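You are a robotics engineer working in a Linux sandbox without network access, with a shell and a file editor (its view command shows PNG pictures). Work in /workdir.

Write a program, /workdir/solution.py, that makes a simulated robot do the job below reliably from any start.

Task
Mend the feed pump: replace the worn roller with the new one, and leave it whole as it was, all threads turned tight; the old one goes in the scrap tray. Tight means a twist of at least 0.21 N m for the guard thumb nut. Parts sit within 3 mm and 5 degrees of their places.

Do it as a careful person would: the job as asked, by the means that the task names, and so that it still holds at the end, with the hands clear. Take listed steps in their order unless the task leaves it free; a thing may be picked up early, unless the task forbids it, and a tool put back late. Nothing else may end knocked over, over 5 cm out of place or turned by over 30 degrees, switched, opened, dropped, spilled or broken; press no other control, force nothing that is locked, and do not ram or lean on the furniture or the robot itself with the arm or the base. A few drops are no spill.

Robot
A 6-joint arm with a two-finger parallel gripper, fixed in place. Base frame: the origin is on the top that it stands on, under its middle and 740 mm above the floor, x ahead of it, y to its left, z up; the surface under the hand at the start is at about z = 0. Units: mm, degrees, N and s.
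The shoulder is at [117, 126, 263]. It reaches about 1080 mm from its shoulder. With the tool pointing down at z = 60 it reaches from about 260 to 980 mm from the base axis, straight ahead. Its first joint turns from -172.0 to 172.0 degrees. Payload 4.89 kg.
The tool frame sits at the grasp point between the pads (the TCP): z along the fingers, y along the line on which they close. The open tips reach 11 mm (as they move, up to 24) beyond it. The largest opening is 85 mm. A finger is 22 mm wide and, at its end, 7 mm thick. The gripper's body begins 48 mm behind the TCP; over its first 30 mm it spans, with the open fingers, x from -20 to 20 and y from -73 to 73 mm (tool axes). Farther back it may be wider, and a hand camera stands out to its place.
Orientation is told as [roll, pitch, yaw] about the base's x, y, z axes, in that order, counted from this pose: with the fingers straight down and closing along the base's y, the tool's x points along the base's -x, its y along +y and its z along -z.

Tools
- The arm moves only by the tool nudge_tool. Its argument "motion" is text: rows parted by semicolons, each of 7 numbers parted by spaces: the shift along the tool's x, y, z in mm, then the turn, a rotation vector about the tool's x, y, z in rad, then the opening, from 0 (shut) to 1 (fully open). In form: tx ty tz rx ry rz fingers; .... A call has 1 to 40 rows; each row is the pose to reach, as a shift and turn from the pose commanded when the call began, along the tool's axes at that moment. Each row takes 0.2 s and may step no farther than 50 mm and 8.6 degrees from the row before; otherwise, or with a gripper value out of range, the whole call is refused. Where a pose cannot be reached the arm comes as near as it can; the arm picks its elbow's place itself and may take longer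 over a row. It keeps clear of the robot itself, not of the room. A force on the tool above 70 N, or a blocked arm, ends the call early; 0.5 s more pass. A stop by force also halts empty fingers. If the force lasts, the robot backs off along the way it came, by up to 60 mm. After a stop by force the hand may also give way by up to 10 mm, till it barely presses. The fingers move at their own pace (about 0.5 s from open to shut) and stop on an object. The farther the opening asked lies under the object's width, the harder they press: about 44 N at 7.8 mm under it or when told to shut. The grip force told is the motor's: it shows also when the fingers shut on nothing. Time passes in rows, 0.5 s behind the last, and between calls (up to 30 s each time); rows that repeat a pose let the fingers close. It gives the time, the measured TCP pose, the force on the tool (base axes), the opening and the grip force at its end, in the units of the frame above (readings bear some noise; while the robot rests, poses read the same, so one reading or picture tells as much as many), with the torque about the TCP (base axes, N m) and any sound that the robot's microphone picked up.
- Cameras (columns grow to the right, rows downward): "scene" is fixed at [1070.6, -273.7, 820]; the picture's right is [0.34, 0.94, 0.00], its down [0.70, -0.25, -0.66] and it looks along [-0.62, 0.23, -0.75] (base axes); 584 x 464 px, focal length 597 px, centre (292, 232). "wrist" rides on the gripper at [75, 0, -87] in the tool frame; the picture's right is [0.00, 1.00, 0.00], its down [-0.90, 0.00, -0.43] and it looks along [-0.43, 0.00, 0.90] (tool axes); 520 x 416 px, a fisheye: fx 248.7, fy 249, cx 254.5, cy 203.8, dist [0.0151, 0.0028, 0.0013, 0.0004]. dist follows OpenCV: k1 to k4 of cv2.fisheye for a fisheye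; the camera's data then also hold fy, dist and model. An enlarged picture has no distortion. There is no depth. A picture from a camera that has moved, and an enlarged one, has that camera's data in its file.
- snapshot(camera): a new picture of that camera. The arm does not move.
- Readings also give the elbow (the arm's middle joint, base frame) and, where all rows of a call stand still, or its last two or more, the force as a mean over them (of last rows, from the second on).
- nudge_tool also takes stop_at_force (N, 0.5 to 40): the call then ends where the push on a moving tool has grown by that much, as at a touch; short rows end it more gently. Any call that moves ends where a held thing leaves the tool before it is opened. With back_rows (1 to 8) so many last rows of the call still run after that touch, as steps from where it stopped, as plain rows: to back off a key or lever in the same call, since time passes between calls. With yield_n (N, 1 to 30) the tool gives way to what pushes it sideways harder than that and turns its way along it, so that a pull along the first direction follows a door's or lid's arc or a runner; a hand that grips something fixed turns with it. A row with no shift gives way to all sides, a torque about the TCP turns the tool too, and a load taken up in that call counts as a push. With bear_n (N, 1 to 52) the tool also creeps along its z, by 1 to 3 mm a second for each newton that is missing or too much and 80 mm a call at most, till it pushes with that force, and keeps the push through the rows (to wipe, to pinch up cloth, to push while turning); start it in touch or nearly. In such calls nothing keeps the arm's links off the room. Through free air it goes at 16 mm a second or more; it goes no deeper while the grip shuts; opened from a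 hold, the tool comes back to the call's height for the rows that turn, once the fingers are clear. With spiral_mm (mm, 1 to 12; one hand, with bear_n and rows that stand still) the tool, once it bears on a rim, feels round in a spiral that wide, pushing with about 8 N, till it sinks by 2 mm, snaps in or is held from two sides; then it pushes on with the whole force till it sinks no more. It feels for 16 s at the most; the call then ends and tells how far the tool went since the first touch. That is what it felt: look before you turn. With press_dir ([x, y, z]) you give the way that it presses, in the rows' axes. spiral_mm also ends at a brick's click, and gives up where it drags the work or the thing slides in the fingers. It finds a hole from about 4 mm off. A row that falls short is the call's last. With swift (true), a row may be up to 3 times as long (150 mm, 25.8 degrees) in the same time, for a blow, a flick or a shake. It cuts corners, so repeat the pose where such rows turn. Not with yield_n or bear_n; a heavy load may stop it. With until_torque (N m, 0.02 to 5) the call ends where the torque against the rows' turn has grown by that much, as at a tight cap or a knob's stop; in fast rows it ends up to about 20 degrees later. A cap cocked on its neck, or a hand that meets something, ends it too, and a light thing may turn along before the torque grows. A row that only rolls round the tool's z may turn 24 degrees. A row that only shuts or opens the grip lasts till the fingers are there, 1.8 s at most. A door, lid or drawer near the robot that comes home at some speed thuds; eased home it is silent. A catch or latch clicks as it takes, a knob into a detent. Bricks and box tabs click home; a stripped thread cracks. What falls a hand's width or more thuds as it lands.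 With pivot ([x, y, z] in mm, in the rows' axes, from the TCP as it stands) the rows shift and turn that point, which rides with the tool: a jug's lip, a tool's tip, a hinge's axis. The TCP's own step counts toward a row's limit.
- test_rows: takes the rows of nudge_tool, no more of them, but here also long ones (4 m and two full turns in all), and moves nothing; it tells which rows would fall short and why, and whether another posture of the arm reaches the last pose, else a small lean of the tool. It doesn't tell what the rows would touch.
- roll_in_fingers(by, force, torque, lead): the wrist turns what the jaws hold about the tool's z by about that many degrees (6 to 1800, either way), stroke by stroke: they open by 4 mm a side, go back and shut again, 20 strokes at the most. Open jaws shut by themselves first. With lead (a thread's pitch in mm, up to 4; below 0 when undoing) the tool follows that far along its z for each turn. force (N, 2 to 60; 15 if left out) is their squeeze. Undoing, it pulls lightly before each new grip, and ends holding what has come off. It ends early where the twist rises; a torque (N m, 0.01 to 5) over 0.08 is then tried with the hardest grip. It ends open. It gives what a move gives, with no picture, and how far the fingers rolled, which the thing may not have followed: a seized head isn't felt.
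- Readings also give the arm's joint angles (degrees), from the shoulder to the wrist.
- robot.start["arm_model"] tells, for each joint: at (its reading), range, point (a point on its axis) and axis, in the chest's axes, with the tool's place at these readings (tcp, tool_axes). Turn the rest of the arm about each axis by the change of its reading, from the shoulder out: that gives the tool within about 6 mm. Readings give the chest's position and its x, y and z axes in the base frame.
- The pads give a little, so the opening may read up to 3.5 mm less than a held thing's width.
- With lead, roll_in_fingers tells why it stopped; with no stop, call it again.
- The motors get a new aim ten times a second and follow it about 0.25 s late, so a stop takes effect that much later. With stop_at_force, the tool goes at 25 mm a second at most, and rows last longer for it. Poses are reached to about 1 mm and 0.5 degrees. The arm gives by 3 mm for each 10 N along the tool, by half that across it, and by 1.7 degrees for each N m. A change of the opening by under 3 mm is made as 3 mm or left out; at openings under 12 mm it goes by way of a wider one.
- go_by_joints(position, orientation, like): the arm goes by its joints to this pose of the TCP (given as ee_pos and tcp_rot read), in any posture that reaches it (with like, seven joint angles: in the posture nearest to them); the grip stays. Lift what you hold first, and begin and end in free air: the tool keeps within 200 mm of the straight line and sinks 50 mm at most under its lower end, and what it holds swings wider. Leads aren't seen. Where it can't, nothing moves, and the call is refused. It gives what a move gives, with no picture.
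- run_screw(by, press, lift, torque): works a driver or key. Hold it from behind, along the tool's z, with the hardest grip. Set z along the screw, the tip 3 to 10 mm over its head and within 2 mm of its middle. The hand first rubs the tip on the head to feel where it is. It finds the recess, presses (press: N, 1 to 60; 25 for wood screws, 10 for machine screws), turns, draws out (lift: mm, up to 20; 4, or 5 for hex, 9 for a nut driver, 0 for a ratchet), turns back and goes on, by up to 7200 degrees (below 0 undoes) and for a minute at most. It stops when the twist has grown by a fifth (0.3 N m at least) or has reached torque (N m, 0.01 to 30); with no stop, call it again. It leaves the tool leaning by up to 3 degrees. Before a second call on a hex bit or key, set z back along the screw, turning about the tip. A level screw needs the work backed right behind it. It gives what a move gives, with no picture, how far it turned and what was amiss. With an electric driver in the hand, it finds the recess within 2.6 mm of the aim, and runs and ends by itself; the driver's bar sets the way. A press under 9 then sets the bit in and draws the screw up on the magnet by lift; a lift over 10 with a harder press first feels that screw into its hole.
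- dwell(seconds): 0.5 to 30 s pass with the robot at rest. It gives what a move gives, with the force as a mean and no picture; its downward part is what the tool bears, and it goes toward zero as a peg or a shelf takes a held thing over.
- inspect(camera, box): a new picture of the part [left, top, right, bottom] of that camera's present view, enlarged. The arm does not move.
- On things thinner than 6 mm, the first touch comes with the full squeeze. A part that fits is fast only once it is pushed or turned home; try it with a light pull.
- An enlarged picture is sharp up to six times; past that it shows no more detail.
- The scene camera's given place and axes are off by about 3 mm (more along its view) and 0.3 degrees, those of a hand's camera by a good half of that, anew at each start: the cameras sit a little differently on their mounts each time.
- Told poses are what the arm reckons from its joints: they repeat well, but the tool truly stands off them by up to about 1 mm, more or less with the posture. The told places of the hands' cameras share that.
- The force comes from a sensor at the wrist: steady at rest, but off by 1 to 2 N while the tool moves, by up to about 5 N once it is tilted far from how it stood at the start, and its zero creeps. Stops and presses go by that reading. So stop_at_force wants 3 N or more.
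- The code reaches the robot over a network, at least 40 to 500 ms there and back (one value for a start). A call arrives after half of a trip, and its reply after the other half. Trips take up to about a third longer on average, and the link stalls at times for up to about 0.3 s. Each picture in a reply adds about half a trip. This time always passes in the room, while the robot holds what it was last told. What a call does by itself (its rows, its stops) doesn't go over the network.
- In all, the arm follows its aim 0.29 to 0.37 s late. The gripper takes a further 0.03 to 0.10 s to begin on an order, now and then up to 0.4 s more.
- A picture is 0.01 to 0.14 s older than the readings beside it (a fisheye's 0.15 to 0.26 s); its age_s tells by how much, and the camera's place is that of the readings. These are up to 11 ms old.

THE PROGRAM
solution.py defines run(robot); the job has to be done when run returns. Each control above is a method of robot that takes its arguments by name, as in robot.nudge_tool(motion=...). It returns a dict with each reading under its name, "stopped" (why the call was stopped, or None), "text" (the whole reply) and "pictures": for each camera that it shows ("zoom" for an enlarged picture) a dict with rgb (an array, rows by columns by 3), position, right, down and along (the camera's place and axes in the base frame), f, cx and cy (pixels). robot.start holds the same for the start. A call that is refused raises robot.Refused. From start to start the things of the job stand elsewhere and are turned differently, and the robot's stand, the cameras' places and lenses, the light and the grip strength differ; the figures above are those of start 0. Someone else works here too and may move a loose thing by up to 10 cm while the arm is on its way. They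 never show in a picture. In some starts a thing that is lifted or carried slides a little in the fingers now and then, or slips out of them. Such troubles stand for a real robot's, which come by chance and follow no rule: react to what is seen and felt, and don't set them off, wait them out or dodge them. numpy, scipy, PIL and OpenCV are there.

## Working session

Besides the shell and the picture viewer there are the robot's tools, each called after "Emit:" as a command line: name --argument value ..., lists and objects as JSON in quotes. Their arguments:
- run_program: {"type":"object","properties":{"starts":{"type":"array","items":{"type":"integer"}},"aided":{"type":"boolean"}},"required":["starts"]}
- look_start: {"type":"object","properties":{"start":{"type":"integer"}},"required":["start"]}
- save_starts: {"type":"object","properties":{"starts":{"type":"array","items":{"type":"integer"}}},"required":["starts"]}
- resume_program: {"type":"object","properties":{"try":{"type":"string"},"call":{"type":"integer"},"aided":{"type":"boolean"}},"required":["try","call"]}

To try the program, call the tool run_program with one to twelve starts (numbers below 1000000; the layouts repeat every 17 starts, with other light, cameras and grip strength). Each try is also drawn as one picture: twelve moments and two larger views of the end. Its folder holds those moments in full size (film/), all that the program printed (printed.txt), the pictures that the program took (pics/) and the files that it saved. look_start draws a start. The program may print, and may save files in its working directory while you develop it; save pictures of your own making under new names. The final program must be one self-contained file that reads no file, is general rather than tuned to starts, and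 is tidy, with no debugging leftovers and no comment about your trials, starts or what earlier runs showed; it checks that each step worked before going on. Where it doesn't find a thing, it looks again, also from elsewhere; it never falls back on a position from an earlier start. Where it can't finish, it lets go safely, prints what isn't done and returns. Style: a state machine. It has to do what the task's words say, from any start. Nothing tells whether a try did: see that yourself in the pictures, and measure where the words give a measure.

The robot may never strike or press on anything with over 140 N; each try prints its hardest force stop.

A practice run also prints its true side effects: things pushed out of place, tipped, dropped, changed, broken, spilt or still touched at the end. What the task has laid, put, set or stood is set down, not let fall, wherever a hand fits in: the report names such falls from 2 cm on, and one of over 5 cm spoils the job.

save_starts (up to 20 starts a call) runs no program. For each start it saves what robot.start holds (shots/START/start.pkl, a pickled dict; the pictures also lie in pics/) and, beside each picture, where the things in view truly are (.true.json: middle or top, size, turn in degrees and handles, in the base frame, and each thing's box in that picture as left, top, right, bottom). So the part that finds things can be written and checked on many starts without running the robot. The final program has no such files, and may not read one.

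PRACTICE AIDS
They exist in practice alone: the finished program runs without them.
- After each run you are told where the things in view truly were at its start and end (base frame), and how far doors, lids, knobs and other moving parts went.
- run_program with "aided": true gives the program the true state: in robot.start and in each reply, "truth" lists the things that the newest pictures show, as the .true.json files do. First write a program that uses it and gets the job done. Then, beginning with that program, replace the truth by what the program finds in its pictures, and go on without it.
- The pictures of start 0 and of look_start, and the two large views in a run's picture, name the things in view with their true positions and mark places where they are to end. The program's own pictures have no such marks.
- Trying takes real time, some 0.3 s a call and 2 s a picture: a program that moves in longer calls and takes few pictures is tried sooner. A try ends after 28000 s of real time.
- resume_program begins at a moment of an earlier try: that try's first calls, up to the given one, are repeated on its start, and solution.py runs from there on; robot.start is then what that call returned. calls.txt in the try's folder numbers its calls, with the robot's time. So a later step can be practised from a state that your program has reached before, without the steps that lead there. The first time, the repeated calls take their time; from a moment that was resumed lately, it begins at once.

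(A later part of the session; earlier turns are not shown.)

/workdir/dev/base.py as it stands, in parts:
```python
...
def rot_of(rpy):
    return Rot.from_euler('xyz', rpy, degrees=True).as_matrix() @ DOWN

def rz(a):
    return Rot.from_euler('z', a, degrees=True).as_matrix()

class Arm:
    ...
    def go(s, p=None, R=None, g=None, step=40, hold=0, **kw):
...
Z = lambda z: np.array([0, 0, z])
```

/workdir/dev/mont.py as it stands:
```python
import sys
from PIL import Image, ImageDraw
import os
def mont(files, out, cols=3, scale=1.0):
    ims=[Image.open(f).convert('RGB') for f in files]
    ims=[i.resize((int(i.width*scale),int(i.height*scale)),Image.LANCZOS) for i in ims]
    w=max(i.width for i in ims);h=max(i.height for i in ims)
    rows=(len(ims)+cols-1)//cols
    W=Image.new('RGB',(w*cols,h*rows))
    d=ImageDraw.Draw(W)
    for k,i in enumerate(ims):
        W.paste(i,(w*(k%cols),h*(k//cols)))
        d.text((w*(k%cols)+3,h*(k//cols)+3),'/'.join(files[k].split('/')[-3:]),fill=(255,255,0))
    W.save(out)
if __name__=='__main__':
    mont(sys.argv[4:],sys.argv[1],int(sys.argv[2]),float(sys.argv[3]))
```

```bash
cd /workdir; cut -c1-200 $(ls -d runs/* | tail -1)/printed.txt
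```

```text
 t 5.0 p [526.9, -203.5, 199.9] r [-0.2, -0.1, 161.2] F [-0.8, 1.5, 0.3] T [-0.23, -0.11, 0.0] w 38.5 gf 0.0 j6 160.0 stop None cmd [ 527.2 -203.4  200. ]
   err [0.28 0.04 0.  ] [-0.15 -0.12 -0.2 ]
   err [ 0.48 -0.06  0.  ] [0.1  0.32 0.3 ]
   err [ 0.18  0.14 -0.1 ] [-0.12 -0.03 -0.1 ]
 t 8.5 p [527.0, -203.5, 148.1] r [-0.2, -0.1, 161.2] F [-1.1, 1.1, 0.5] T [-0.18, -0.16, 0.0] w 38.0 gf 0.1 j6 160.0 stop None cmd [ 527.  -203.5  148.1]
shut t 9.8 p [527.3, -202.8, 148.3] r [-0.3, -0.1, 161.4] F [0.3, 3.5, 0.4] T [0.04, -0.23, 0.18] w 28.1 gf 43.2 j6 159.7 stop None cmd [ 527.  -203.5  148.1]
undo 5 t 10.9 p [527.4, -202.8, 148.3] r [-0.2, -0.3, 165.8] F [-3.3, 2.0, 1.2] T [0.23, -0.21, -0.12] w 28.1 gf 43.6 j6 155.5 stop None cmd [ 527.  -203.5  148.1]
undo 5 t 12.0 p [527.5, -202.9, 148.3] r [-0.2, -0.4, 170.9] F [-2.3, 4.2, 1.0] T [-0.13, -0.16, 0.01] w 28.1 gf 43.7 j6 150.4 stop None cmd [ 527.  -203.5  148.1]
undo 5 t 13.1 p [527.4, -203.0, 148.3] r [-0.2, -0.3, 176.1] F [-1.8, 0.4, 0.4] T [0.08, -0.25, -0.04] w 27.6 gf 44.2 j6 145.2 stop None cmd [ 527.  -203.5  148.2]
undo 5 t 14.2 p [527.5, -203.0, 148.3] r [-0.2, -0.3, -179.2] F [0.4, 0.3, 0.3] T [0.01, 0.01, -0.02] w 27.6 gf 43.5 j6 140.4 stop None cmd [ 527.  -203.5  148.2]
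undo 5 t 15.3 p [527.5, -203.1, 148.4] r [-0.2, -0.3, -173.9] F [-0.1, -0.2, 0.5] T [0.0, -0.01, -0.04] w 27.6 gf 44.0 j6 135.1 stop None cmd [ 527.  -203.5  148.2]
undo 5 t 16.5 p [527.5, -203.1, 148.4] r [-0.2, -0.3, -169.0] F [-0.9, 0.5, 0.6] T [-0.11, -0.13, -0.03] w 27.6 gf 43.9 j6 130.3 stop None cmd [ 527.  -203.5  148.2]
stroke t 20.0 p [527.8, -202.4, 149.4] r [0.0, -0.2, 121.4] F [1.1, 2.6, 1.2] T [0.15, -0.23, -0.04] w 27.6 gf 43.4 j6 -160.1 stop None cmd [ 527.  -203.5  149.2]
back t 25.1 p [528.1, -202.9, 149.1] r [0.1, -0.1, 161.2] F [-0.4, 0.1, 1.1] T [0.02, -0.12, -0.03] w 28.1 gf 44.1 j6 160.2 stop None cmd [ 527.  -203.5  149.2]
stroke t 28.8 p [528.2, -203.0, 149.9] r [0.2, -0.2, 121.4] F [0.9, 2.5, 0.3] T [-0.01, -0.19, -0.03] w 27.6 gf 44.0 j6 -160.0 stop None cmd [ 527.  -203.5  150.3]
back t 34.0 p [528.1, -203.0, 150.3] r [-0.1, -0.1, 161.6] F [0.4, 3.5, -0.5] T [-0.16, -0.19, -0.02] w 27.6 gf 43.9 j6 159.7 stop None cmd [ 527.  -203.5  150.3]
stroke t 37.6 p [528.0, -203.0, 151.5] r [-0.1, -0.2, 121.2] F [2.0, 3.5, -1.1] T [-0.03, -0.08, -0.04] w 27.6 gf 44.0 j6 -160.0 stop None cmd [ 527.  -203.5  151.4]
back t 43.2 p [528.0, -203.0, 151.3] r [-0.1, -0.2, 161.2] F [0.1, 1.7, 0.4] T [-0.04, -0.14, -0.03] w 28.3 gf 44.2 j6 160.1 stop None cmd [ 527.  -203.5  151.4]
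stroke t 46.9 p [528.1, -202.9, 152.6] r [0.0, -0.1, 121.4] F [0.7, 1.0, -1.8] T [0.06, -0.16, -0.04] w 28.1 gf 43.5 j6 -160.1 stop None cmd [ 527.  -203.5  152.5]
back t 52.0 p [528.2, -203.0, 152.4] r [-0.1, -0.1, 161.2] F [1.1, 1.8, 0.1] T [0.05, -0.11, -0.04] w 27.6 gf 44.3 j6 160.1 stop None cmd [ 527.  -203.5  152.5]
stroke t 55.8 p [527.9, -203.1, 153.4] r [-0.2, 0.0, 121.4] F [-1.8, -0.3, 0.1] T [0.2, -0.27, -0.02] w 27.6 gf 43.9 j6 -160.2 stop None cmd [ 527.  -203.5  153.7]
pull t 56.9 p [527.9, -203.0, 153.4] r [0.0, 0.1, 121.4] F [-0.4, -0.8, -4.5] T [0.18, -0.39, 0.03] w 27.6 gf 44.1 j6 -160.1 stop None cmd [ 527.  -203.5  155.2]
back t 63.0 p [528.2, -203.2, 153.4] r [-0.2, -0.2, 161.1] F [0.2, 2.2, -0.6] T [-0.01, -0.21, -0.03] w 27.6 gf 43.6 j6 160.1 stop None cmd [ 527.  -203.5  153.7]
stroke t 66.8 p [528.2, -203.3, 154.5] r [-0.2, 0.0, 121.1] F [-1.7, 0.1, 0.1] T [0.19, -0.43, -0.03] w 27.6 gf 43.9 j6 -159.9 stop None cmd [ 527.  -203.5  154.8]
pull t 67.9 p [528.2, -203.3, 154.5] r [-0.1, 0.1, 121.1] F [0.5, -0.4, -3.9] T [0.07, -0.3, 0.02] w 27.6 gf 43.9 j6 -159.9 stop None cmd [ 527.  -203.5  156.3]
back t 74.1 p [528.0, -203.1, 154.8] r [-0.1, -0.1, 161.6] F [-0.6, 0.9, 1.5] T [0.03, -0.19, -0.02] w 27.6 gf 43.3 j6 159.6 stop None cmd [ 527.  -203.5  154.8]
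stroke t 77.8 p [527.9, -203.2, 155.6] r [0.3, 0.0, 121.2] F [-0.8, 1.4, -0.2] T [-0.04, -0.21, 0.0] w 27.6 gf 44.3 j6 -159.8 stop None cmd [ 527.  -203.5  155.9]
pull t 78.9 p [528.0, -203.0, 157.8] r [0.4, 0.0, 121.2] F [-1.3, 0.0, -0.8] T [0.0, -0.19, 0.0] w 27.6 gf 43.6 j6 -159.7 stop None cmd [ 527.  -203.5  157.4]
lift t 81.0 p [527.4, -202.9, 172.5] r [0.4, 0.0, 121.2] F [-0.8, 0.0, 0.1] T [-0.02, -0.11, 0.0] w 27.6 gf 44.0 j6 -159.7 stop None cmd [ 527.  -203.5  172.4]
[([527.0, -204.0, 152.0], 98.0, 0), ([612.0, -102.0, 128.0], 50.0, 0)]
down t 84.5 p [527.9, -202.8, 155.7] r [0.3, 0.0, 121.2] F [-1.1, 0.6, 0.6] T [-0.01, -0.19, 0.01] w 27.6 gf 43.8 j6 -159.7 stop stopped in row 11: the force on the tool changed by as much as was aske
[([528.0, -203.0, 135.0], 98.0, 0), ([612.0, -102.0, 128.0], 50.0, 0)]
on t 88.9 p [527.9, -203.0, 154.7] r [0.1, -0.2, 161.5] F [-1.2, -0.4, 0.2] T [0.09, -0.17, 0.03] w 27.6 gf 43.2 j6 159.9 stop None cmd [ 527.9 -202.8  154.6]
[([528.0, -203.0, 134.0], 138.0, 0), ([612.0, -102.0, 128.0], 50.0, 0)]
back t 94.4 p [528.1, -203.3, 154.7] r [0.0, -0.2, 121.3] F [0.1, 2.3, 1.0] T [-0.08, -0.29, 0.02] w 27.6 gf 43.5 j6 -160.0 stop None cmd [ 527.9 -202.8  154.6]
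on t 98.5 p [528.1, -203.0, 153.7] r [0.1, 0.1, 161.4] F [1.1, 2.6, -0.1] T [0.03, -0.21, 0.04] w 27.6 gf 43.3 j6 159.9 stop None cmd [ 527.9 -202.8  153.5]
[([528.0, -203.0, 133.0], -175.0, 0), ([612.0, -102.0, 128.0], 50.0, 0)]
back t 103.6 p [528.1, -203.3, 153.5] r [0.1, 0.0, 121.4] F [-0.9, 0.7, 0.6] T [-0.02, -0.21, 0.01] w 27.6 gf 42.9 j6 -160.1 stop None cmd [ 527.9 -202.8  153.5]
on t 107.3 p [528.2, -203.2, 152.4] r [0.0, 0.1, 160.9] F [-0.1, 2.6, 0.6] T [0.03, -0.29, 0.03] w 27.6 gf 43.9 j6 160.4 stop None cmd [ 527.9 -202.8  152.4]
[([528.0, -203.0, 132.0], -131.0, 0), ([612.0, -102.0, 128.0], 50.0, 0)]
back t 112.5 p [528.1, -203.3, 152.5] r [0.0, -0.1, 121.7] F [-0.6, -0.5, 0.3] T [0.01, -0.08, 0.03] w 28.1 gf 43.8 j6 -160.4 stop None cmd [ 527.9 -202.8  152.4]
on t 116.3 p [528.0, -202.9, 151.2] r [0.1, -0.1, 161.2] F [-0.2, 0.9, 0.0] T [-0.02, -0.13, 0.01] w 27.6 gf 43.8 j6 160.2 stop None cmd [ 527.9 -202.8  151.3]
[([528.0, -203.0, 131.0], -86.0, 0), ([612.0, -102.0, 128.0], 50.0, 0)]
back t 121.5 p [527.9, -203.2, 150.9] r [0.0, 0.0, 121.5] F [-1.2, -0.1, 0.8] T [-0.11, -0.11, 0.01] w 27.6 gf 43.5 j6 -160.2 stop None cmd [ 527.9 -202.8  151.3]
on t 126.4 p [528.1, -203.1, 150.0] r [0.2, 0.1, 161.2] F [0.4, 3.0, 0.3] T [-0.01, -0.2, 0.03] w 27.6 gf 43.8 j6 160.2 stop None cmd [ 527.9 -202.8  150.1]
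[([528.0, -203.0, 130.0], -41.0, 0), ([612.0, -102.0, 128.0], 50.0, 0)]
back t 131.5 p [527.7, -202.9, 150.1] r [0.0, 0.1, 121.5] F [2.1, 0.9, 0.2] T [-0.02, -0.09, 0.01] w 27.6 gf 43.8 j6 -160.2 stop None cmd [ 527.9 -202.8  150.1]
on t 136.5 p [527.7, -203.1, 149.0] r [-0.4, -0.1, 161.0] F [-1.2, -0.9, 0.0] T [0.23, -0.33, 0.05] w 27.6 gf 43.7 j6 160.1 stop None cmd [ 527.9 -202.8  149. ]
[([528.0, -203.0, 129.0], 4.0, 0), ([612.0, -102.0, 128.0], 50.0, 0)]
back t 141.6 p [527.9, -203.0, 149.3] r [0.1, -0.1, 121.3] F [-0.6, 1.5, 0.1] T [-0.18, -0.12, 0.01] w 27.6 gf 44.1 j6 -160.0 stop None cmd [ 527.9 -202.8  149. ]
on t 145.1 p [527.8, -202.7, 148.3] r [0.0, 0.0, -158.8] F [-0.3, 1.2, 0.7] T [-0.2, -0.05, -0.25] w 27.6 gf 43.5 j6 120.1 stop stopped in row 14: the torque grew by the amount asked; the commanded po
[([528.0, -203.0, 128.0], 89.0, 0), ([612.0, -102.0, 128.0], 50.0, 0)]
clock: 145.1
ee_pos: [527.8, -202.7, 148.3]
tcp_rot: [0.0, 0.0, -158.8]
contact_force: [-0.3, 1.2, 0.7]
ft_torque: [-0.2, -0.05, -0.25]
gripper_width: 27.6
grip_force: 43.5
joint angles: [-38.6, 16.2, 0.0, 119.5, 135.8, 90.1, 120.1]
elbow: [157.1, -69.0, 671.0]
joints allow a turn about the tool's z of: [60.0, -290.0]
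chest position: [0.1, -0.0, 262.9]
chest axes: [[1.0, 0.0, 0.0], [0.0, 1.0, 0.0], [0.0, 0.0, 1.0]]
stopped in row 14: the torque grew by the amount asked; the commanded pose is now the measured one
tight 3 t 146.2 p [527.8, -202.7, 148.3] r [0.0, 0.0, -155.7] F [-1.0, 0.2, 1.2] T [-0.1, -0.05, 0.29] w 27.6 gf 43.6 j6 117.1 stop None cmd [ 527.8 -202.7  148.3]
tight 3 t 147.3 p [527.8, -202.7, 148.3] r [0.0, -0.1, -158.8] F [-0.9, -0.7, 0.2] T [0.13, -0.16, 0.35] w 27.6 gf 44.0 j6 120.1 stop None cmd [ 527.8 -202.7  148.3]
tight 3 t 148.4 p [527.8, -202.7, 148.3] r [0.0, 0.0, -161.7] F [-0.5, 0.3, 0.6] T [-0.05, -0.14, 0.42] w 27.6 gf 44.0 j6 123.0 stop None cmd [ 527.8 -202.7  148.3]
tight 3 t 149.5 p [527.8, -202.7, 148.3] r [0.0, 0.0, -164.4] F [-1.4, 0.4, 0.0] T [-0.12, -0.18, 0.49] w 27.6 gf 44.3 j6 125.8 stop None cmd [ 527.8 -202.7  148.3]
tight 3 t 150.7 p [527.8, -202.7, 148.3] r [0.0, 0.0, -167.5] F [-1.7, -0.1, 0.5] T [0.11, -0.24, 0.52] w 27.6 gf 44.2 j6 128.8 stop None cmd [ 527.8 -202.7  148.3]
tight 3 t 151.7 p [527.8, -202.8, 148.3] r [-0.1, 0.0, -170.5] F [-1.1, 0.1, 0.2] T [-0.4, -0.13, 0.45] w 28.1 gf 43.5 j6 131.8 stop None cmd [ 527.8 -202.7  148.2]
tight 3 t 152.8 p [527.9, -202.8, 148.2] r [-0.1, 0.0, -173.3] F [-1.0, -0.1, 1.3] T [0.17, -0.17, 0.55] w 28.1 gf 44.4 j6 134.6 stop None cmd [ 527.8 -202.7  148.2]
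tight 3 t 154.0 p [527.9, -202.8, 148.2] r [-0.1, 0.0, -176.2] F [-0.6, 0.8, 0.7] T [-0.34, 0.0, 0.73] w 28.1 gf 43.9 j6 137.4 stop None cmd [ 527.8 -202.7  148.2]
tight 3 t 155.2 p [527.9, -202.8, 148.1] r [-0.1, 0.0, -179.0] F [-0.8, -0.1, 1.1] T [-0.42, 0.04, 0.62] w 28.1 gf 44.0 j6 140.2 stop None cmd [ 527.8 -202.7  148.2]
tight 3 t 156.2 p [527.9, -202.8, 148.1] r [-0.2, 0.0, 177.9] F [-1.6, 0.7, 1.6] T [-0.21, -0.16, 0.87] w 28.1 gf 43.4 j6 143.3 stop None cmd [ 527.8 -202.7  148.2]
tight 3 t 157.4 p [528.0, -202.8, 148.0] r [-0.2, 0.0, 175.2] F [-1.4, -1.1, 0.3] T [0.11, -0.2, 0.78] w 28.3 gf 44.1 j6 146.0 stop None cmd [ 527.8 -202.7  148.2]
tight 3 t 158.5 p [528.0, -202.8, 148.0] r [-0.1, 0.0, 171.9] F [-0.5, 0.0, -0.2] T [-0.05, -0.02, 0.75] w 28.9 gf 43.8 j6 149.4 stop None cmd [ 527.8 -202.7  148.2]
tight 3 t 159.6 p [528.1, -202.9, 147.9] r [-0.2, 0.0, 168.8] F [-1.2, -0.2, -0.8] T [0.01, -0.23, 0.62] w 29.1 gf 44.1 j6 152.4 stop None cmd [ 527.8 -202.7  148.2]
tight 3 t 161.6 p [528.0, -202.9, 147.9] r [-0.1, -0.1, 165.0] F [-1.8, -0.7, 0.3] T [0.3, -0.37, 0.27] w 29.6 gf 43.6 j6 156.3 stop None cmd [ 527.8 -202.7  148.2]
tight 3 t 162.7 p [528.2, -202.9, 148.0] r [-0.1, 0.0, 162.6] F [-2.0, -0.3, 0.7] T [-0.06, -0.29, 0.6] w 29.6 gf 44.0 j6 158.7 stop None cmd [ 527.8 -202.7  148.2]
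tight 3 t 163.8 p [528.2, -203.0, 148.1] r [-0.1, 0.0, 159.4] F [-1.5, -0.5, 0.5] T [-0.13, -0.1, 0.44] w 29.9 gf 43.4 j6 161.8 stop None cmd [ 527.8 -202.7  148.1]
[([528.0, -203.0, 128.0], 65.0, 0), ([612.0, -102.0, 128.0], 50.0, 0)]
```

```bash
cd /workdir; cat dev/base.py > solution.py; cat >> solution.py <<'EOF'

def run(robot):
    a = Arm(robot)
    T = robot.start['truth']
    d = [t for t in T if t['name'] == 'feed pump drive'][0]
    c = np.array(d['centre']); c[2] = 0
    yaw = d['yaw']
    b = math.degrees(math.atan2(c[1], c[0]))
    u = rz(b)
    rr = np.linalg.norm(c)
    a.go(u @ [rr - 110, 60, 380], rot_of([0, 0, b]), step=50, hold=1); robot.snapshot(camera='wrist')
    a.go(u @ [rr - 110, -160, 380], step=50, hold=1); robot.snapshot(camera='wrist')
    a.go(u @ [rr + 130, -30, 380], step=50, hold=1); robot.snapshot(camera='wrist')
    robot.snapshot(camera='scene')
    for k, dy in enumerate((90, 0, -90)):
        a.go(c + Z(205), rot_of([0, 0, yaw + dy - (90 if yaw > 20 else 0)]), step=50, hold=1)
        robot.snapshot(camera='wrist')
        r = robot.inspect(camera='wrist', box=[130, 60, 380, 310])
    import json
    json.dump(r['truth'], open('truth.json', 'w'))
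EOF
```

```text
(no output)
```

Emit:
run_program --starts '[0,1,3,5,6,10,12,14]' --aided true

```text
start 0: the program ran to its end; ended at 18 s after 16 calls; force stops 0; side effects: none; picture: runs/007_start0/film.png
truly, at the start (base frame, mm): feed pump drive middle [472.0, -46.0, 69.0], turned 53.0 degrees; roller middle [455.0, -33.0, 73.0], turned 53.0 degrees; roller middle [469.0, -66.0, 73.0], turned 53.0 degrees; roller middle [219.0, -200.0, 13.0], turned 17.0 degrees; rotor spider middle [467.0, -42.0, 97.0], turned 53.0 degrees; rotor guard middle [472.0, -46.0, 125.0], turned 53.0 degrees; guard thumb nut middle [432.0, -98.0, 128.0], turned 53.0 degrees; guard thumb nut middle [512.0, 7.0, 128.0], turned 53.0 degrees; worn roller middle [491.0, -38.0, 73.0], turned 53.0 degrees; scrap tray inside top [721.0, 2.0, 4.0], turned -151.0 degrees; feed pump leaflet middle [558.0, 235.0, 133.0], turned 13.0 degrees; scrap tray middle [721.0, 2.0, 15.0], turned -151.0 degrees
truly, at the end (base frame, mm): feed pump drive middle [472.0, -46.0, 69.0], turned 53.0 degrees; roller middle [455.0, -33.0, 73.0], turned 53.0 degrees; roller middle [469.0, -66.0, 73.0], turned 53.0 degrees; roller middle [219.0, -200.0, 13.0], turned 17.0 degrees; rotor spider middle [467.0, -42.0, 97.0], turned 53.0 degrees; rotor guard middle [472.0, -46.0, 125.0], turned 53.0 degrees; guard thumb nut middle [432.0, -98.0, 128.0], turned 53.0 degrees; guard thumb nut middle [512.0, 7.0, 128.0], turned 53.0 degrees; worn roller middle [491.0, -38.0, 73.0], turned 53.0 degrees; scrap tray inside top [721.0, 2.0, 4.0], turned -151.0 degrees; feed pump leaflet middle [558.0, 235.0, 133.0], turned 13.0 degrees; scrap tray middle [721.0, 2.0, 15.0], turned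 -151.0 degrees

start 1: the program ran to its end; ended at 25 s after 16 calls; force stops 0; side effects: none; picture: runs/007_start1/film.png
truly, at the start (base frame, mm): feed pump drive middle [499.0, -277.0, 69.0], turned -7.0 degrees; roller middle [501.0, -257.0, 73.0], turned -7.0 degrees; roller middle [480.0, -286.0, 73.0], turned -7.0 degrees; roller middle [387.0, -437.0, 13.0], turned 141.0 degrees; rotor spider middle [500.0, -272.0, 97.0], turned -7.0 degrees; rotor guard middle [499.0, -277.0, 125.0], turned -7.0 degrees; guard thumb nut middle [433.0, -269.0, 128.0], turned -7.0 degrees; guard thumb nut middle [564.0, -286.0, 128.0], turned -7.0 degrees; worn roller middle [516.0, -290.0, 73.0], turned -7.0 degrees; scrap tray inside top [652.0, -436.0, 4.0], turned -21.0 degrees
truly, at the end (base frame, mm): feed pump drive middle [499.0, -277.0, 69.0], turned -7.0 degrees; roller middle [501.0, -257.0, 73.0], turned -7.0 degrees; roller middle [480.0, -286.0, 73.0], turned -7.0 degrees; roller middle [387.0, -437.0, 13.0], turned 141.0 degrees; rotor spider middle [500.0, -272.0, 97.0], turned -7.0 degrees; rotor guard middle [499.0, -277.0, 125.0], turned -7.0 degrees; guard thumb nut middle [433.0, -269.0, 128.0], turned -7.0 degrees; guard thumb nut middle [564.0, -286.0, 128.0], turned -7.0 degrees; worn roller middle [516.0, -290.0, 73.0], turned -7.0 degrees; scrap tray inside top [652.0, -436.0, 4.0], turned -21.0 degrees; scrap tray middle [652.0, -436.0, 15.0], turned -21.0 degrees; feed pump leaflet middle [653.0, -34.0, 133.0], turned -43.0 degrees

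start 3: the program ran to its end; ended at 18 s after 16 calls; force stops 0; side effects: none; picture: runs/007_start3/film.png
truly, at the start (base frame, mm): feed pump drive middle [410.0, -203.0, 69.0], turned -4.0 degrees; roller middle [411.0, -182.0, 73.0], turned -4.0 degrees; roller middle [391.0, -212.0, 73.0], turned -4.0 degrees; roller middle [548.0, -118.0, 13.0], turned 121.0 degrees; rotor spider middle [410.0, -197.0, 97.0], turned -4.0 degrees; rotor guard middle [410.0, -203.0, 125.0], turned -4.0 degrees; guard thumb nut middle [344.0, -198.0, 128.0], turned -4.0 degrees; guard thumb nut middle [476.0, -207.0, 128.0], turned -4.0 degrees; worn roller middle [427.0, -214.0, 73.0], turned -4.0 degrees; scrap tray inside top [754.0, -127.0, 4.0], turned -18.0 degrees
truly, at the end (base frame, mm): feed pump drive middle [410.0, -203.0, 69.0], turned -4.0 degrees; roller middle [411.0, -182.0, 73.0], turned -4.0 degrees; roller middle [391.0, -212.0, 73.0], turned -4.0 degrees; roller middle [548.0, -118.0, 13.0], turned 121.0 degrees; rotor spider middle [410.0, -197.0, 97.0], turned -4.0 degrees; rotor guard middle [410.0, -203.0, 125.0], turned -4.0 degrees; guard thumb nut middle [344.0, -198.0, 128.0], turned -4.0 degrees; guard thumb nut middle [476.0, -207.0, 128.0], turned -4.0 degrees; worn roller middle [427.0, -214.0, 73.0], turned -4.0 degrees; scrap tray inside top [754.0, -127.0, 4.0], turned -18.0 degrees; scrap tray middle [754.0, -127.0, 15.0], turned -18.0 degrees; feed pump leaflet middle [565.0, 177.0, 133.0], turned 21.0 degrees

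start 5: the program ran to its end; ended at 20 s after 16 calls; force stops 0; side effects: none; picture: runs/007_start5/film.png
truly, at the start (base frame, mm): feed pump drive middle [520.0, -151.0, 69.0], turned -48.0 degrees; roller middle [500.0, -144.0, 73.0], turned -48.0 degrees; roller middle [324.0, -273.0, 13.0], turned 86.0 degrees; rotor spider middle [524.0, -147.0, 97.0], turned -48.0 degrees; rotor guard middle [520.0, -151.0, 125.0], turned -48.0 degrees; guard thumb nut middle [475.0, -102.0, 128.0], turned -48.0 degrees; guard thumb nut middle [564.0, -200.0, 128.0], turned -48.0 degrees; worn roller middle [524.0, -171.0, 73.0], turned -48.0 degrees; scrap tray inside top [773.0, -50.0, 4.0], turned 19.0 degrees; scrap tray middle [773.0, -50.0, 15.0], turned 19.0 degrees
truly, at the end (base frame, mm): feed pump drive middle [520.0, -151.0, 69.0], turned -48.0 degrees; roller middle [535.0, -137.0, 73.0], turned -48.0 degrees; roller middle [500.0, -144.0, 73.0], turned -48.0 degrees; roller middle [324.0, -273.0, 13.0], turned 86.0 degrees; rotor spider middle [524.0, -147.0, 97.0], turned -48.0 degrees; rotor guard middle [520.0, -151.0, 125.0], turned -48.0 degrees; guard thumb nut middle [475.0, -102.0, 128.0], turned -48.0 degrees; guard thumb nut middle [564.0, -200.0, 128.0], turned -48.0 degrees; worn roller middle [524.0, -171.0, 73.0], turned -48.0 degrees; scrap tray inside top [773.0, -50.0, 4.0], turned 19.0 degrees; scrap tray middle [773.0, -50.0, 15.0], turned 19.0 degrees; feed pump leaflet middle [571.0, 193.0, 133.0], turned 4.0 degrees

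start 6: the program ran to its end; ended at 17 s after 16 calls; force stops 0; side effects: none; picture: runs/007_start6/film.png
truly, at the start (base frame, mm): feed pump drive middle [508.0, -342.0, 69.0], turned -31.0 degrees; roller middle [519.0, -324.0, 73.0], turned -31.0 degrees; roller middle [487.0, -342.0, 73.0], turned -31.0 degrees; roller middle [347.0, -367.0, 13.0], turned 90.0 degrees; rotor spider middle [511.0, -338.0, 97.0], turned -31.0 degrees; rotor guard middle [508.0, -342.0, 125.0], turned -31.0 degrees; guard thumb nut middle [452.0, -308.0, 128.0], turned -31.0 degrees; guard thumb nut middle [565.0, -377.0, 128.0], turned -31.0 degrees; worn roller middle [519.0, -361.0, 73.0], turned -31.0 degrees; scrap tray inside top [650.0, -536.0, 4.0], turned -75.0 degrees; feed pump leaflet middle [730.0, -177.0, 133.0], turned -60.0 degrees; scrap tray middle [650.0, -536.0, 15.0], turned -75.0 degrees
truly, at the end (base frame, mm): feed pump drive middle [508.0, -342.0, 69.0], turned -31.0 degrees; roller middle [519.0, -324.0, 73.0], turned -31.0 degrees; roller middle [487.0, -342.0, 73.0], turned -31.0 degrees; roller middle [347.0, -367.0, 13.0], turned 90.0 degrees; rotor spider middle [511.0, -338.0, 97.0], turned -31.0 degrees; rotor guard middle [508.0, -342.0, 125.0], turned -31.0 degrees; guard thumb nut middle [452.0, -308.0, 128.0], turned -31.0 degrees; guard thumb nut middle [565.0, -377.0, 128.0], turned -31.0 degrees; worn roller middle [519.0, -361.0, 73.0], turned -31.0 degrees; scrap tray inside top [650.0, -536.0, 4.0], turned -75.0 degrees; feed pump leaflet middle [730.0, -177.0, 133.0], turned -60.0 degrees; scrap tray middle [650.0, -536.0, 15.0], turned -75.0 degrees

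start 10: the program ran to its end; ended at 18 s after 16 calls; force stops 0; side effects: none; picture: runs/007_start10/film.png
truly, at the start (base frame, mm): feed pump drive middle [350.0, -388.0, 69.0], turned -36.0 degrees; roller middle [363.0, -371.0, 73.0], turned -36.0 degrees; roller middle [329.0, -386.0, 73.0], turned -36.0 degrees; roller middle [355.0, -226.0, 13.0], turned -95.0 degrees; rotor spider middle [353.0, -384.0, 97.0], turned -36.0 degrees; rotor guard middle [350.0, -388.0, 125.0], turned -36.0 degrees; guard thumb nut middle [297.0, -350.0, 128.0], turned -36.0 degrees; guard thumb nut middle [404.0, -427.0, 128.0], turned -36.0 degrees; worn roller middle [359.0, -407.0, 73.0], turned -36.0 degrees; scrap tray inside top [510.0, -533.0, 4.0], turned -78.0 degrees
truly, at the end (base frame, mm): feed pump drive middle [350.0, -388.0, 69.0], turned -36.0 degrees; roller middle [363.0, -371.0, 73.0], turned -36.0 degrees; roller middle [329.0, -386.0, 73.0], turned -36.0 degrees; roller middle [355.0, -226.0, 13.0], turned -95.0 degrees; rotor spider middle [353.0, -384.0, 97.0], turned -36.0 degrees; rotor guard middle [350.0, -388.0, 125.0], turned -36.0 degrees; guard thumb nut middle [297.0, -350.0, 128.0], turned -36.0 degrees; guard thumb nut middle [404.0, -427.0, 128.0], turned -36.0 degrees; worn roller middle [359.0, -407.0, 73.0], turned -36.0 degrees; scrap tray inside top [510.0, -533.0, 4.0], turned -78.0 degrees; scrap tray middle [510.0, -533.0, 15.0], turned -78.0 degrees; feed pump leaflet middle [447.0, -83.0, 133.0], turned -43.0 degrees

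start 12: the program ran to its end; ended at 18 s after 16 calls; force stops 0; side effects: none; picture: runs/007_start12/film.png
truly, at the start (base frame, mm): feed pump drive middle [605.0, -157.0, 69.0], turned -24.0 degrees; roller middle [613.0, -138.0, 73.0], turned -24.0 degrees; roller middle [584.0, -159.0, 73.0], turned -24.0 degrees; roller middle [455.0, -158.0, 13.0], turned 104.0 degrees; rotor spider middle [607.0, -152.0, 97.0], turned -24.0 degrees; rotor guard middle [605.0, -157.0, 125.0], turned -24.0 degrees; guard thumb nut middle [545.0, -129.0, 128.0], turned -24.0 degrees; guard thumb nut middle [665.0, -184.0, 128.0], turned -24.0 degrees; worn roller middle [617.0, -174.0, 73.0], turned -24.0 degrees; scrap tray inside top [858.0, -171.0, 4.0], turned -1.0 degrees; feed pump leaflet middle [586.0, 125.0, 133.0], turned 18.0 degrees
truly, at the end (base frame, mm): feed pump drive middle [605.0, -157.0, 69.0], turned -24.0 degrees; roller middle [613.0, -138.0, 73.0], turned -24.0 degrees; roller middle [584.0, -159.0, 73.0], turned -24.0 degrees; roller middle [455.0, -158.0, 13.0], turned 104.0 degrees; rotor spider middle [607.0, -152.0, 97.0], turned -24.0 degrees; rotor guard middle [605.0, -157.0, 125.0], turned -24.0 degrees; guard thumb nut middle [545.0, -129.0, 128.0], turned -24.0 degrees; guard thumb nut middle [665.0, -184.0, 128.0], turned -24.0 degrees; worn roller middle [617.0, -174.0, 73.0], turned -24.0 degrees; scrap tray inside top [858.0, -171.0, 4.0], turned -1.0 degrees; feed pump leaflet middle [586.0, 125.0, 133.0], turned 18.0 degrees; scrap tray middle [858.0, -171.0, 15.0], turned -1.0 degrees

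start 14: the program ran to its end; ended at 22 s after 16 calls; force stops 0; side effects: none; picture: runs/007_start14/film.png
truly, at the start (base frame, mm): feed pump drive middle [437.0, -54.0, 69.0], turned -6.0 degrees; roller middle [439.0, -33.0, 73.0], turned -6.0 degrees; roller middle [418.0, -62.0, 73.0], turned -6.0 degrees; roller middle [470.0, 68.0, 13.0], turned 108.0 degrees; rotor spider middle [438.0, -49.0, 97.0], turned -6.0 degrees; rotor guard middle [437.0, -54.0, 125.0], turned -6.0 degrees; guard thumb nut middle [371.0, -47.0, 128.0], turned -6.0 degrees; guard thumb nut middle [503.0, -60.0, 128.0], turned -6.0 degrees; worn roller middle [454.0, -66.0, 73.0], turned -6.0 degrees; scrap tray inside top [676.0, -106.0, 4.0], turned -37.0 degrees; feed pump leaflet middle [539.0, 251.0, 133.0], turned -5.0 degrees; scrap tray middle [676.0, -106.0, 15.0], turned -37.0 degrees
truly, at the end (base frame, mm): feed pump drive middle [437.0, -54.0, 69.0], turned -6.0 degrees; roller middle [439.0, -33.0, 73.0], turned -6.0 degrees; roller middle [418.0, -62.0, 73.0], turned -6.0 degrees; roller middle [470.0, 68.0, 13.0], turned 108.0 degrees; rotor spider middle [438.0, -49.0, 97.0], turned -6.0 degrees; rotor guard middle [437.0, -54.0, 125.0], turned -6.0 degrees; guard thumb nut middle [371.0, -47.0, 128.0], turned -6.0 degrees; guard thumb nut middle [503.0, -60.0, 128.0], turned -6.0 degrees; worn roller middle [454.0, -66.0, 73.0], turned -6.0 degrees; scrap tray inside top [676.0, -106.0, 4.0], turned -37.0 degrees; scrap tray middle [676.0, -106.0, 15.0], turned -37.0 degrees; feed pump leaflet middle [539.0, 251.0, 133.0], turned -5.0 degrees
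```

```bash
cd /workdir; ls -la --time-style=full-iso runs/ ; ls runs/007*/ runs/007*/pics
```

```text
total 60
drwxr-xr-x 15 agent agent 4096 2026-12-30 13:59:33.181877229 +0000 .
drwxr-xr-x  7 agent agent 4096 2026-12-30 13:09:28.157750482 +0000 ..
drwxr-xr-x  4 agent agent 4096 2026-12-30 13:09:47.793751310 +0000 002_start1
drwxr-xr-x  4 agent agent 4096 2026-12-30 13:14:02.317762045 +0000 003_start2
drwxr-xr-x  4 agent agent 4096 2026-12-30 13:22:13.321782755 +0000 004_start2
drwxr-xr-x  4 agent agent 4096 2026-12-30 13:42:08.057833147 +0000 005_start2
drwxr-xr-x  4 agent agent 4096 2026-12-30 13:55:42.221867487 +0000 006_start2
drwxr-xr-x  4 agent agent 4096 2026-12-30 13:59:40.133877522 +0000 007_start0
drwxr-xr-x  4 agent agent 4096 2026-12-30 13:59:44.281877697 +0000 007_start1
drwxr-xr-x  4 agent agent 4096 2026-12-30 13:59:40.585877541 +0000 007_start10
drwxr-xr-x  4 agent agent 4096 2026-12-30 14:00:00.453878379 +0000 007_start12
drwxr-xr-x  4 agent agent 4096 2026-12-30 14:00:02.829878479 +0000 007_start14
drwxr-xr-x  4 agent agent 4096 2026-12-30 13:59:57.405878250 +0000 007_start3
drwxr-xr-x  4 agent agent 4096 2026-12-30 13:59:41.273877570 +0000 007_start5
drwxr-xr-x  4 agent agent 4096 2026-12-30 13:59:57.849878269 +0000 007_start6
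runs/007_start0/:
calls.txt
film
film.png
pics
printed.txt
solution.py
truth.json

runs/007_start0/pics:
000_scene.json
000_scene.png
000_wrist.json
000_wrist.png
002_wrist.json
002_wrist.png
004_wrist.json
004_wrist.png
007_wrist.json
007_wrist.png
008_scene.json
008_scene.png
010_wrist.json
010_wrist.png
011_zoom.json
011_zoom.png
014_wrist.json
014_wrist.png
015_zoom.json
015_zoom.png
017_wrist.json
017_wrist.png
018_zoom.json
018_zoom.png

runs/007_start1/:
calls.txt
film
film.png
pics
printed.txt
solution.py
truth.json

runs/007_start1/pics:
000_scene.json
000_scene.png
000_wrist.json
000_wrist.png
002_wrist.json
002_wrist.png
005_wrist.json
005_wrist.png
007_wrist.json
007_wrist.png
008_scene.json
008_scene.png
010_wrist.json
010_wrist.png
011_zoom.json
011_zoom.png
014_wrist.json
014_wrist.png
015_zoom.json
015_zoom.png
018_wrist.json
018_wrist.png
019_zoom.json
019_zoom.png

runs/007_start10/:
calls.txt
film
film.png
pics
printed.txt
solution.py
truth.json

runs/007_start10/pics:
000_scene.json
000_scene.png
000_wrist.json
000_wrist.png
002_wrist.json
002_wrist.png
004_wrist.json
004_wrist.png
007_wrist.json
007_wrist.png
008_scene.json
008_scene.png
010_wrist.json
010_wrist.png
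011_zoom.json
011_zoom.png
014_wrist.json
014_wrist.png
015_zoom.json
015_zoom.png
017_wrist.json
017_wrist.png
018_zoom.json
018_zoom.png

runs/007_start12/:
calls.txt
film
film.png
pics
printed.txt
solution.py
truth.json

runs/007_start12/pics:
000_scene.json
000_scene.png
000_wrist.json
000_wrist.png
002_wrist.json
002_wrist.png
004_wrist.json
004_wrist.png
007_wrist.json
007_wrist.png
008_scene.json
008_scene.png
010_wrist.json
010_wrist.png
011_zoom.json
011_zoom.png
014_wrist.json
014_wrist.png
015_zoom.json
015_zoom.png
017_wrist.json
017_wrist.png
018_zoom.json
018_zoom.png

runs/007_start14/:
calls.txt
film
film.png
pics
printed.txt
solution.py
truth.json

runs/007_start14/pics:
000_scene.json
000_scene.png
000_wrist.json
000_wrist.png
002_wrist.json
002_wrist.png
004_wrist.json
004_wrist.png
007_wrist.json
007_wrist.png
008_scene.json
008_scene.png
010_wrist.json
010_wrist.png
011_zoom.json
011_zoom.png
014_wrist.json
014_wrist.png
015_zoom.json
015_zoom.png
017_wrist.json
017_wrist.png
018_zoom.json
018_zoom.png

runs/007_start3/:
calls.txt
film
film.png
pics
printed.txt
solution.py
truth.json

runs/007_start3/pics:
000_scene.json
000_scene.png
000_wrist.json
000_wrist.png
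002_wrist.json
002_wrist.png
004_wrist.json
004_wrist.png
007_wrist.json
007_wrist.png
008_scene.json
008_scene.png
010_wrist.json
010_wrist.png
011_zoom.json
011_zoom.png
014_wrist.json
014_wrist.png
015_zoom.json
015_zoom.png
017_wrist.json
017_wrist.png
018_zoom.json
018_zoom.png

runs/007_start5/:
calls.txt
film
film.png
pics
printed.txt
solution.py
truth.json

runs/007_start5/pics:
000_scene.json
000_scene.png
000_wrist.json
000_wrist.png
002_wrist.json
002_wrist.png
004_wrist.json
004_wrist.png
007_wrist.json
007_wrist.png
008_scene.json
008_scene.png
010_wrist.json
010_wrist.png
011_zoom.json
011_zoom.png
014_wrist.json
014_wrist.png
015_zoom.json
015_zoom.png
017_wrist.json
017_wrist.png
018_zoom.json
018_zoom.png

runs/007_start6/:
calls.txt
film
film.png
pics
printed.txt
solution.py
truth.json

runs/007_start6/pics:
000_scene.json
000_scene.png
000_wrist.json
000_wrist.png
002_wrist.json
002_wrist.png
004_wrist.json
004_wrist.png
007_wrist.json
007_wrist.png
008_scene.json
008_scene.png
010_wrist.json
010_wrist.png
011_zoom.json
011_zoom.png
014_wrist.json
014_wrist.png
015_zoom.json
015_zoom.png
017_wrist.json
017_wrist.png
018_zoom.json
018_zoom.png
```

```bash
cd /workdir; F=""; for s in 0 5 10 14; do F="$F $(ls runs/007_start$s/pics/*wrist.png | sed -n 2,4p) $(ls runs/007_start$s/pics/*zoom.png | sed -n 1p)"; done; python3 dev/mont.py /tmp/m.png 4 0.8 $F
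```

```text
(no output)
```

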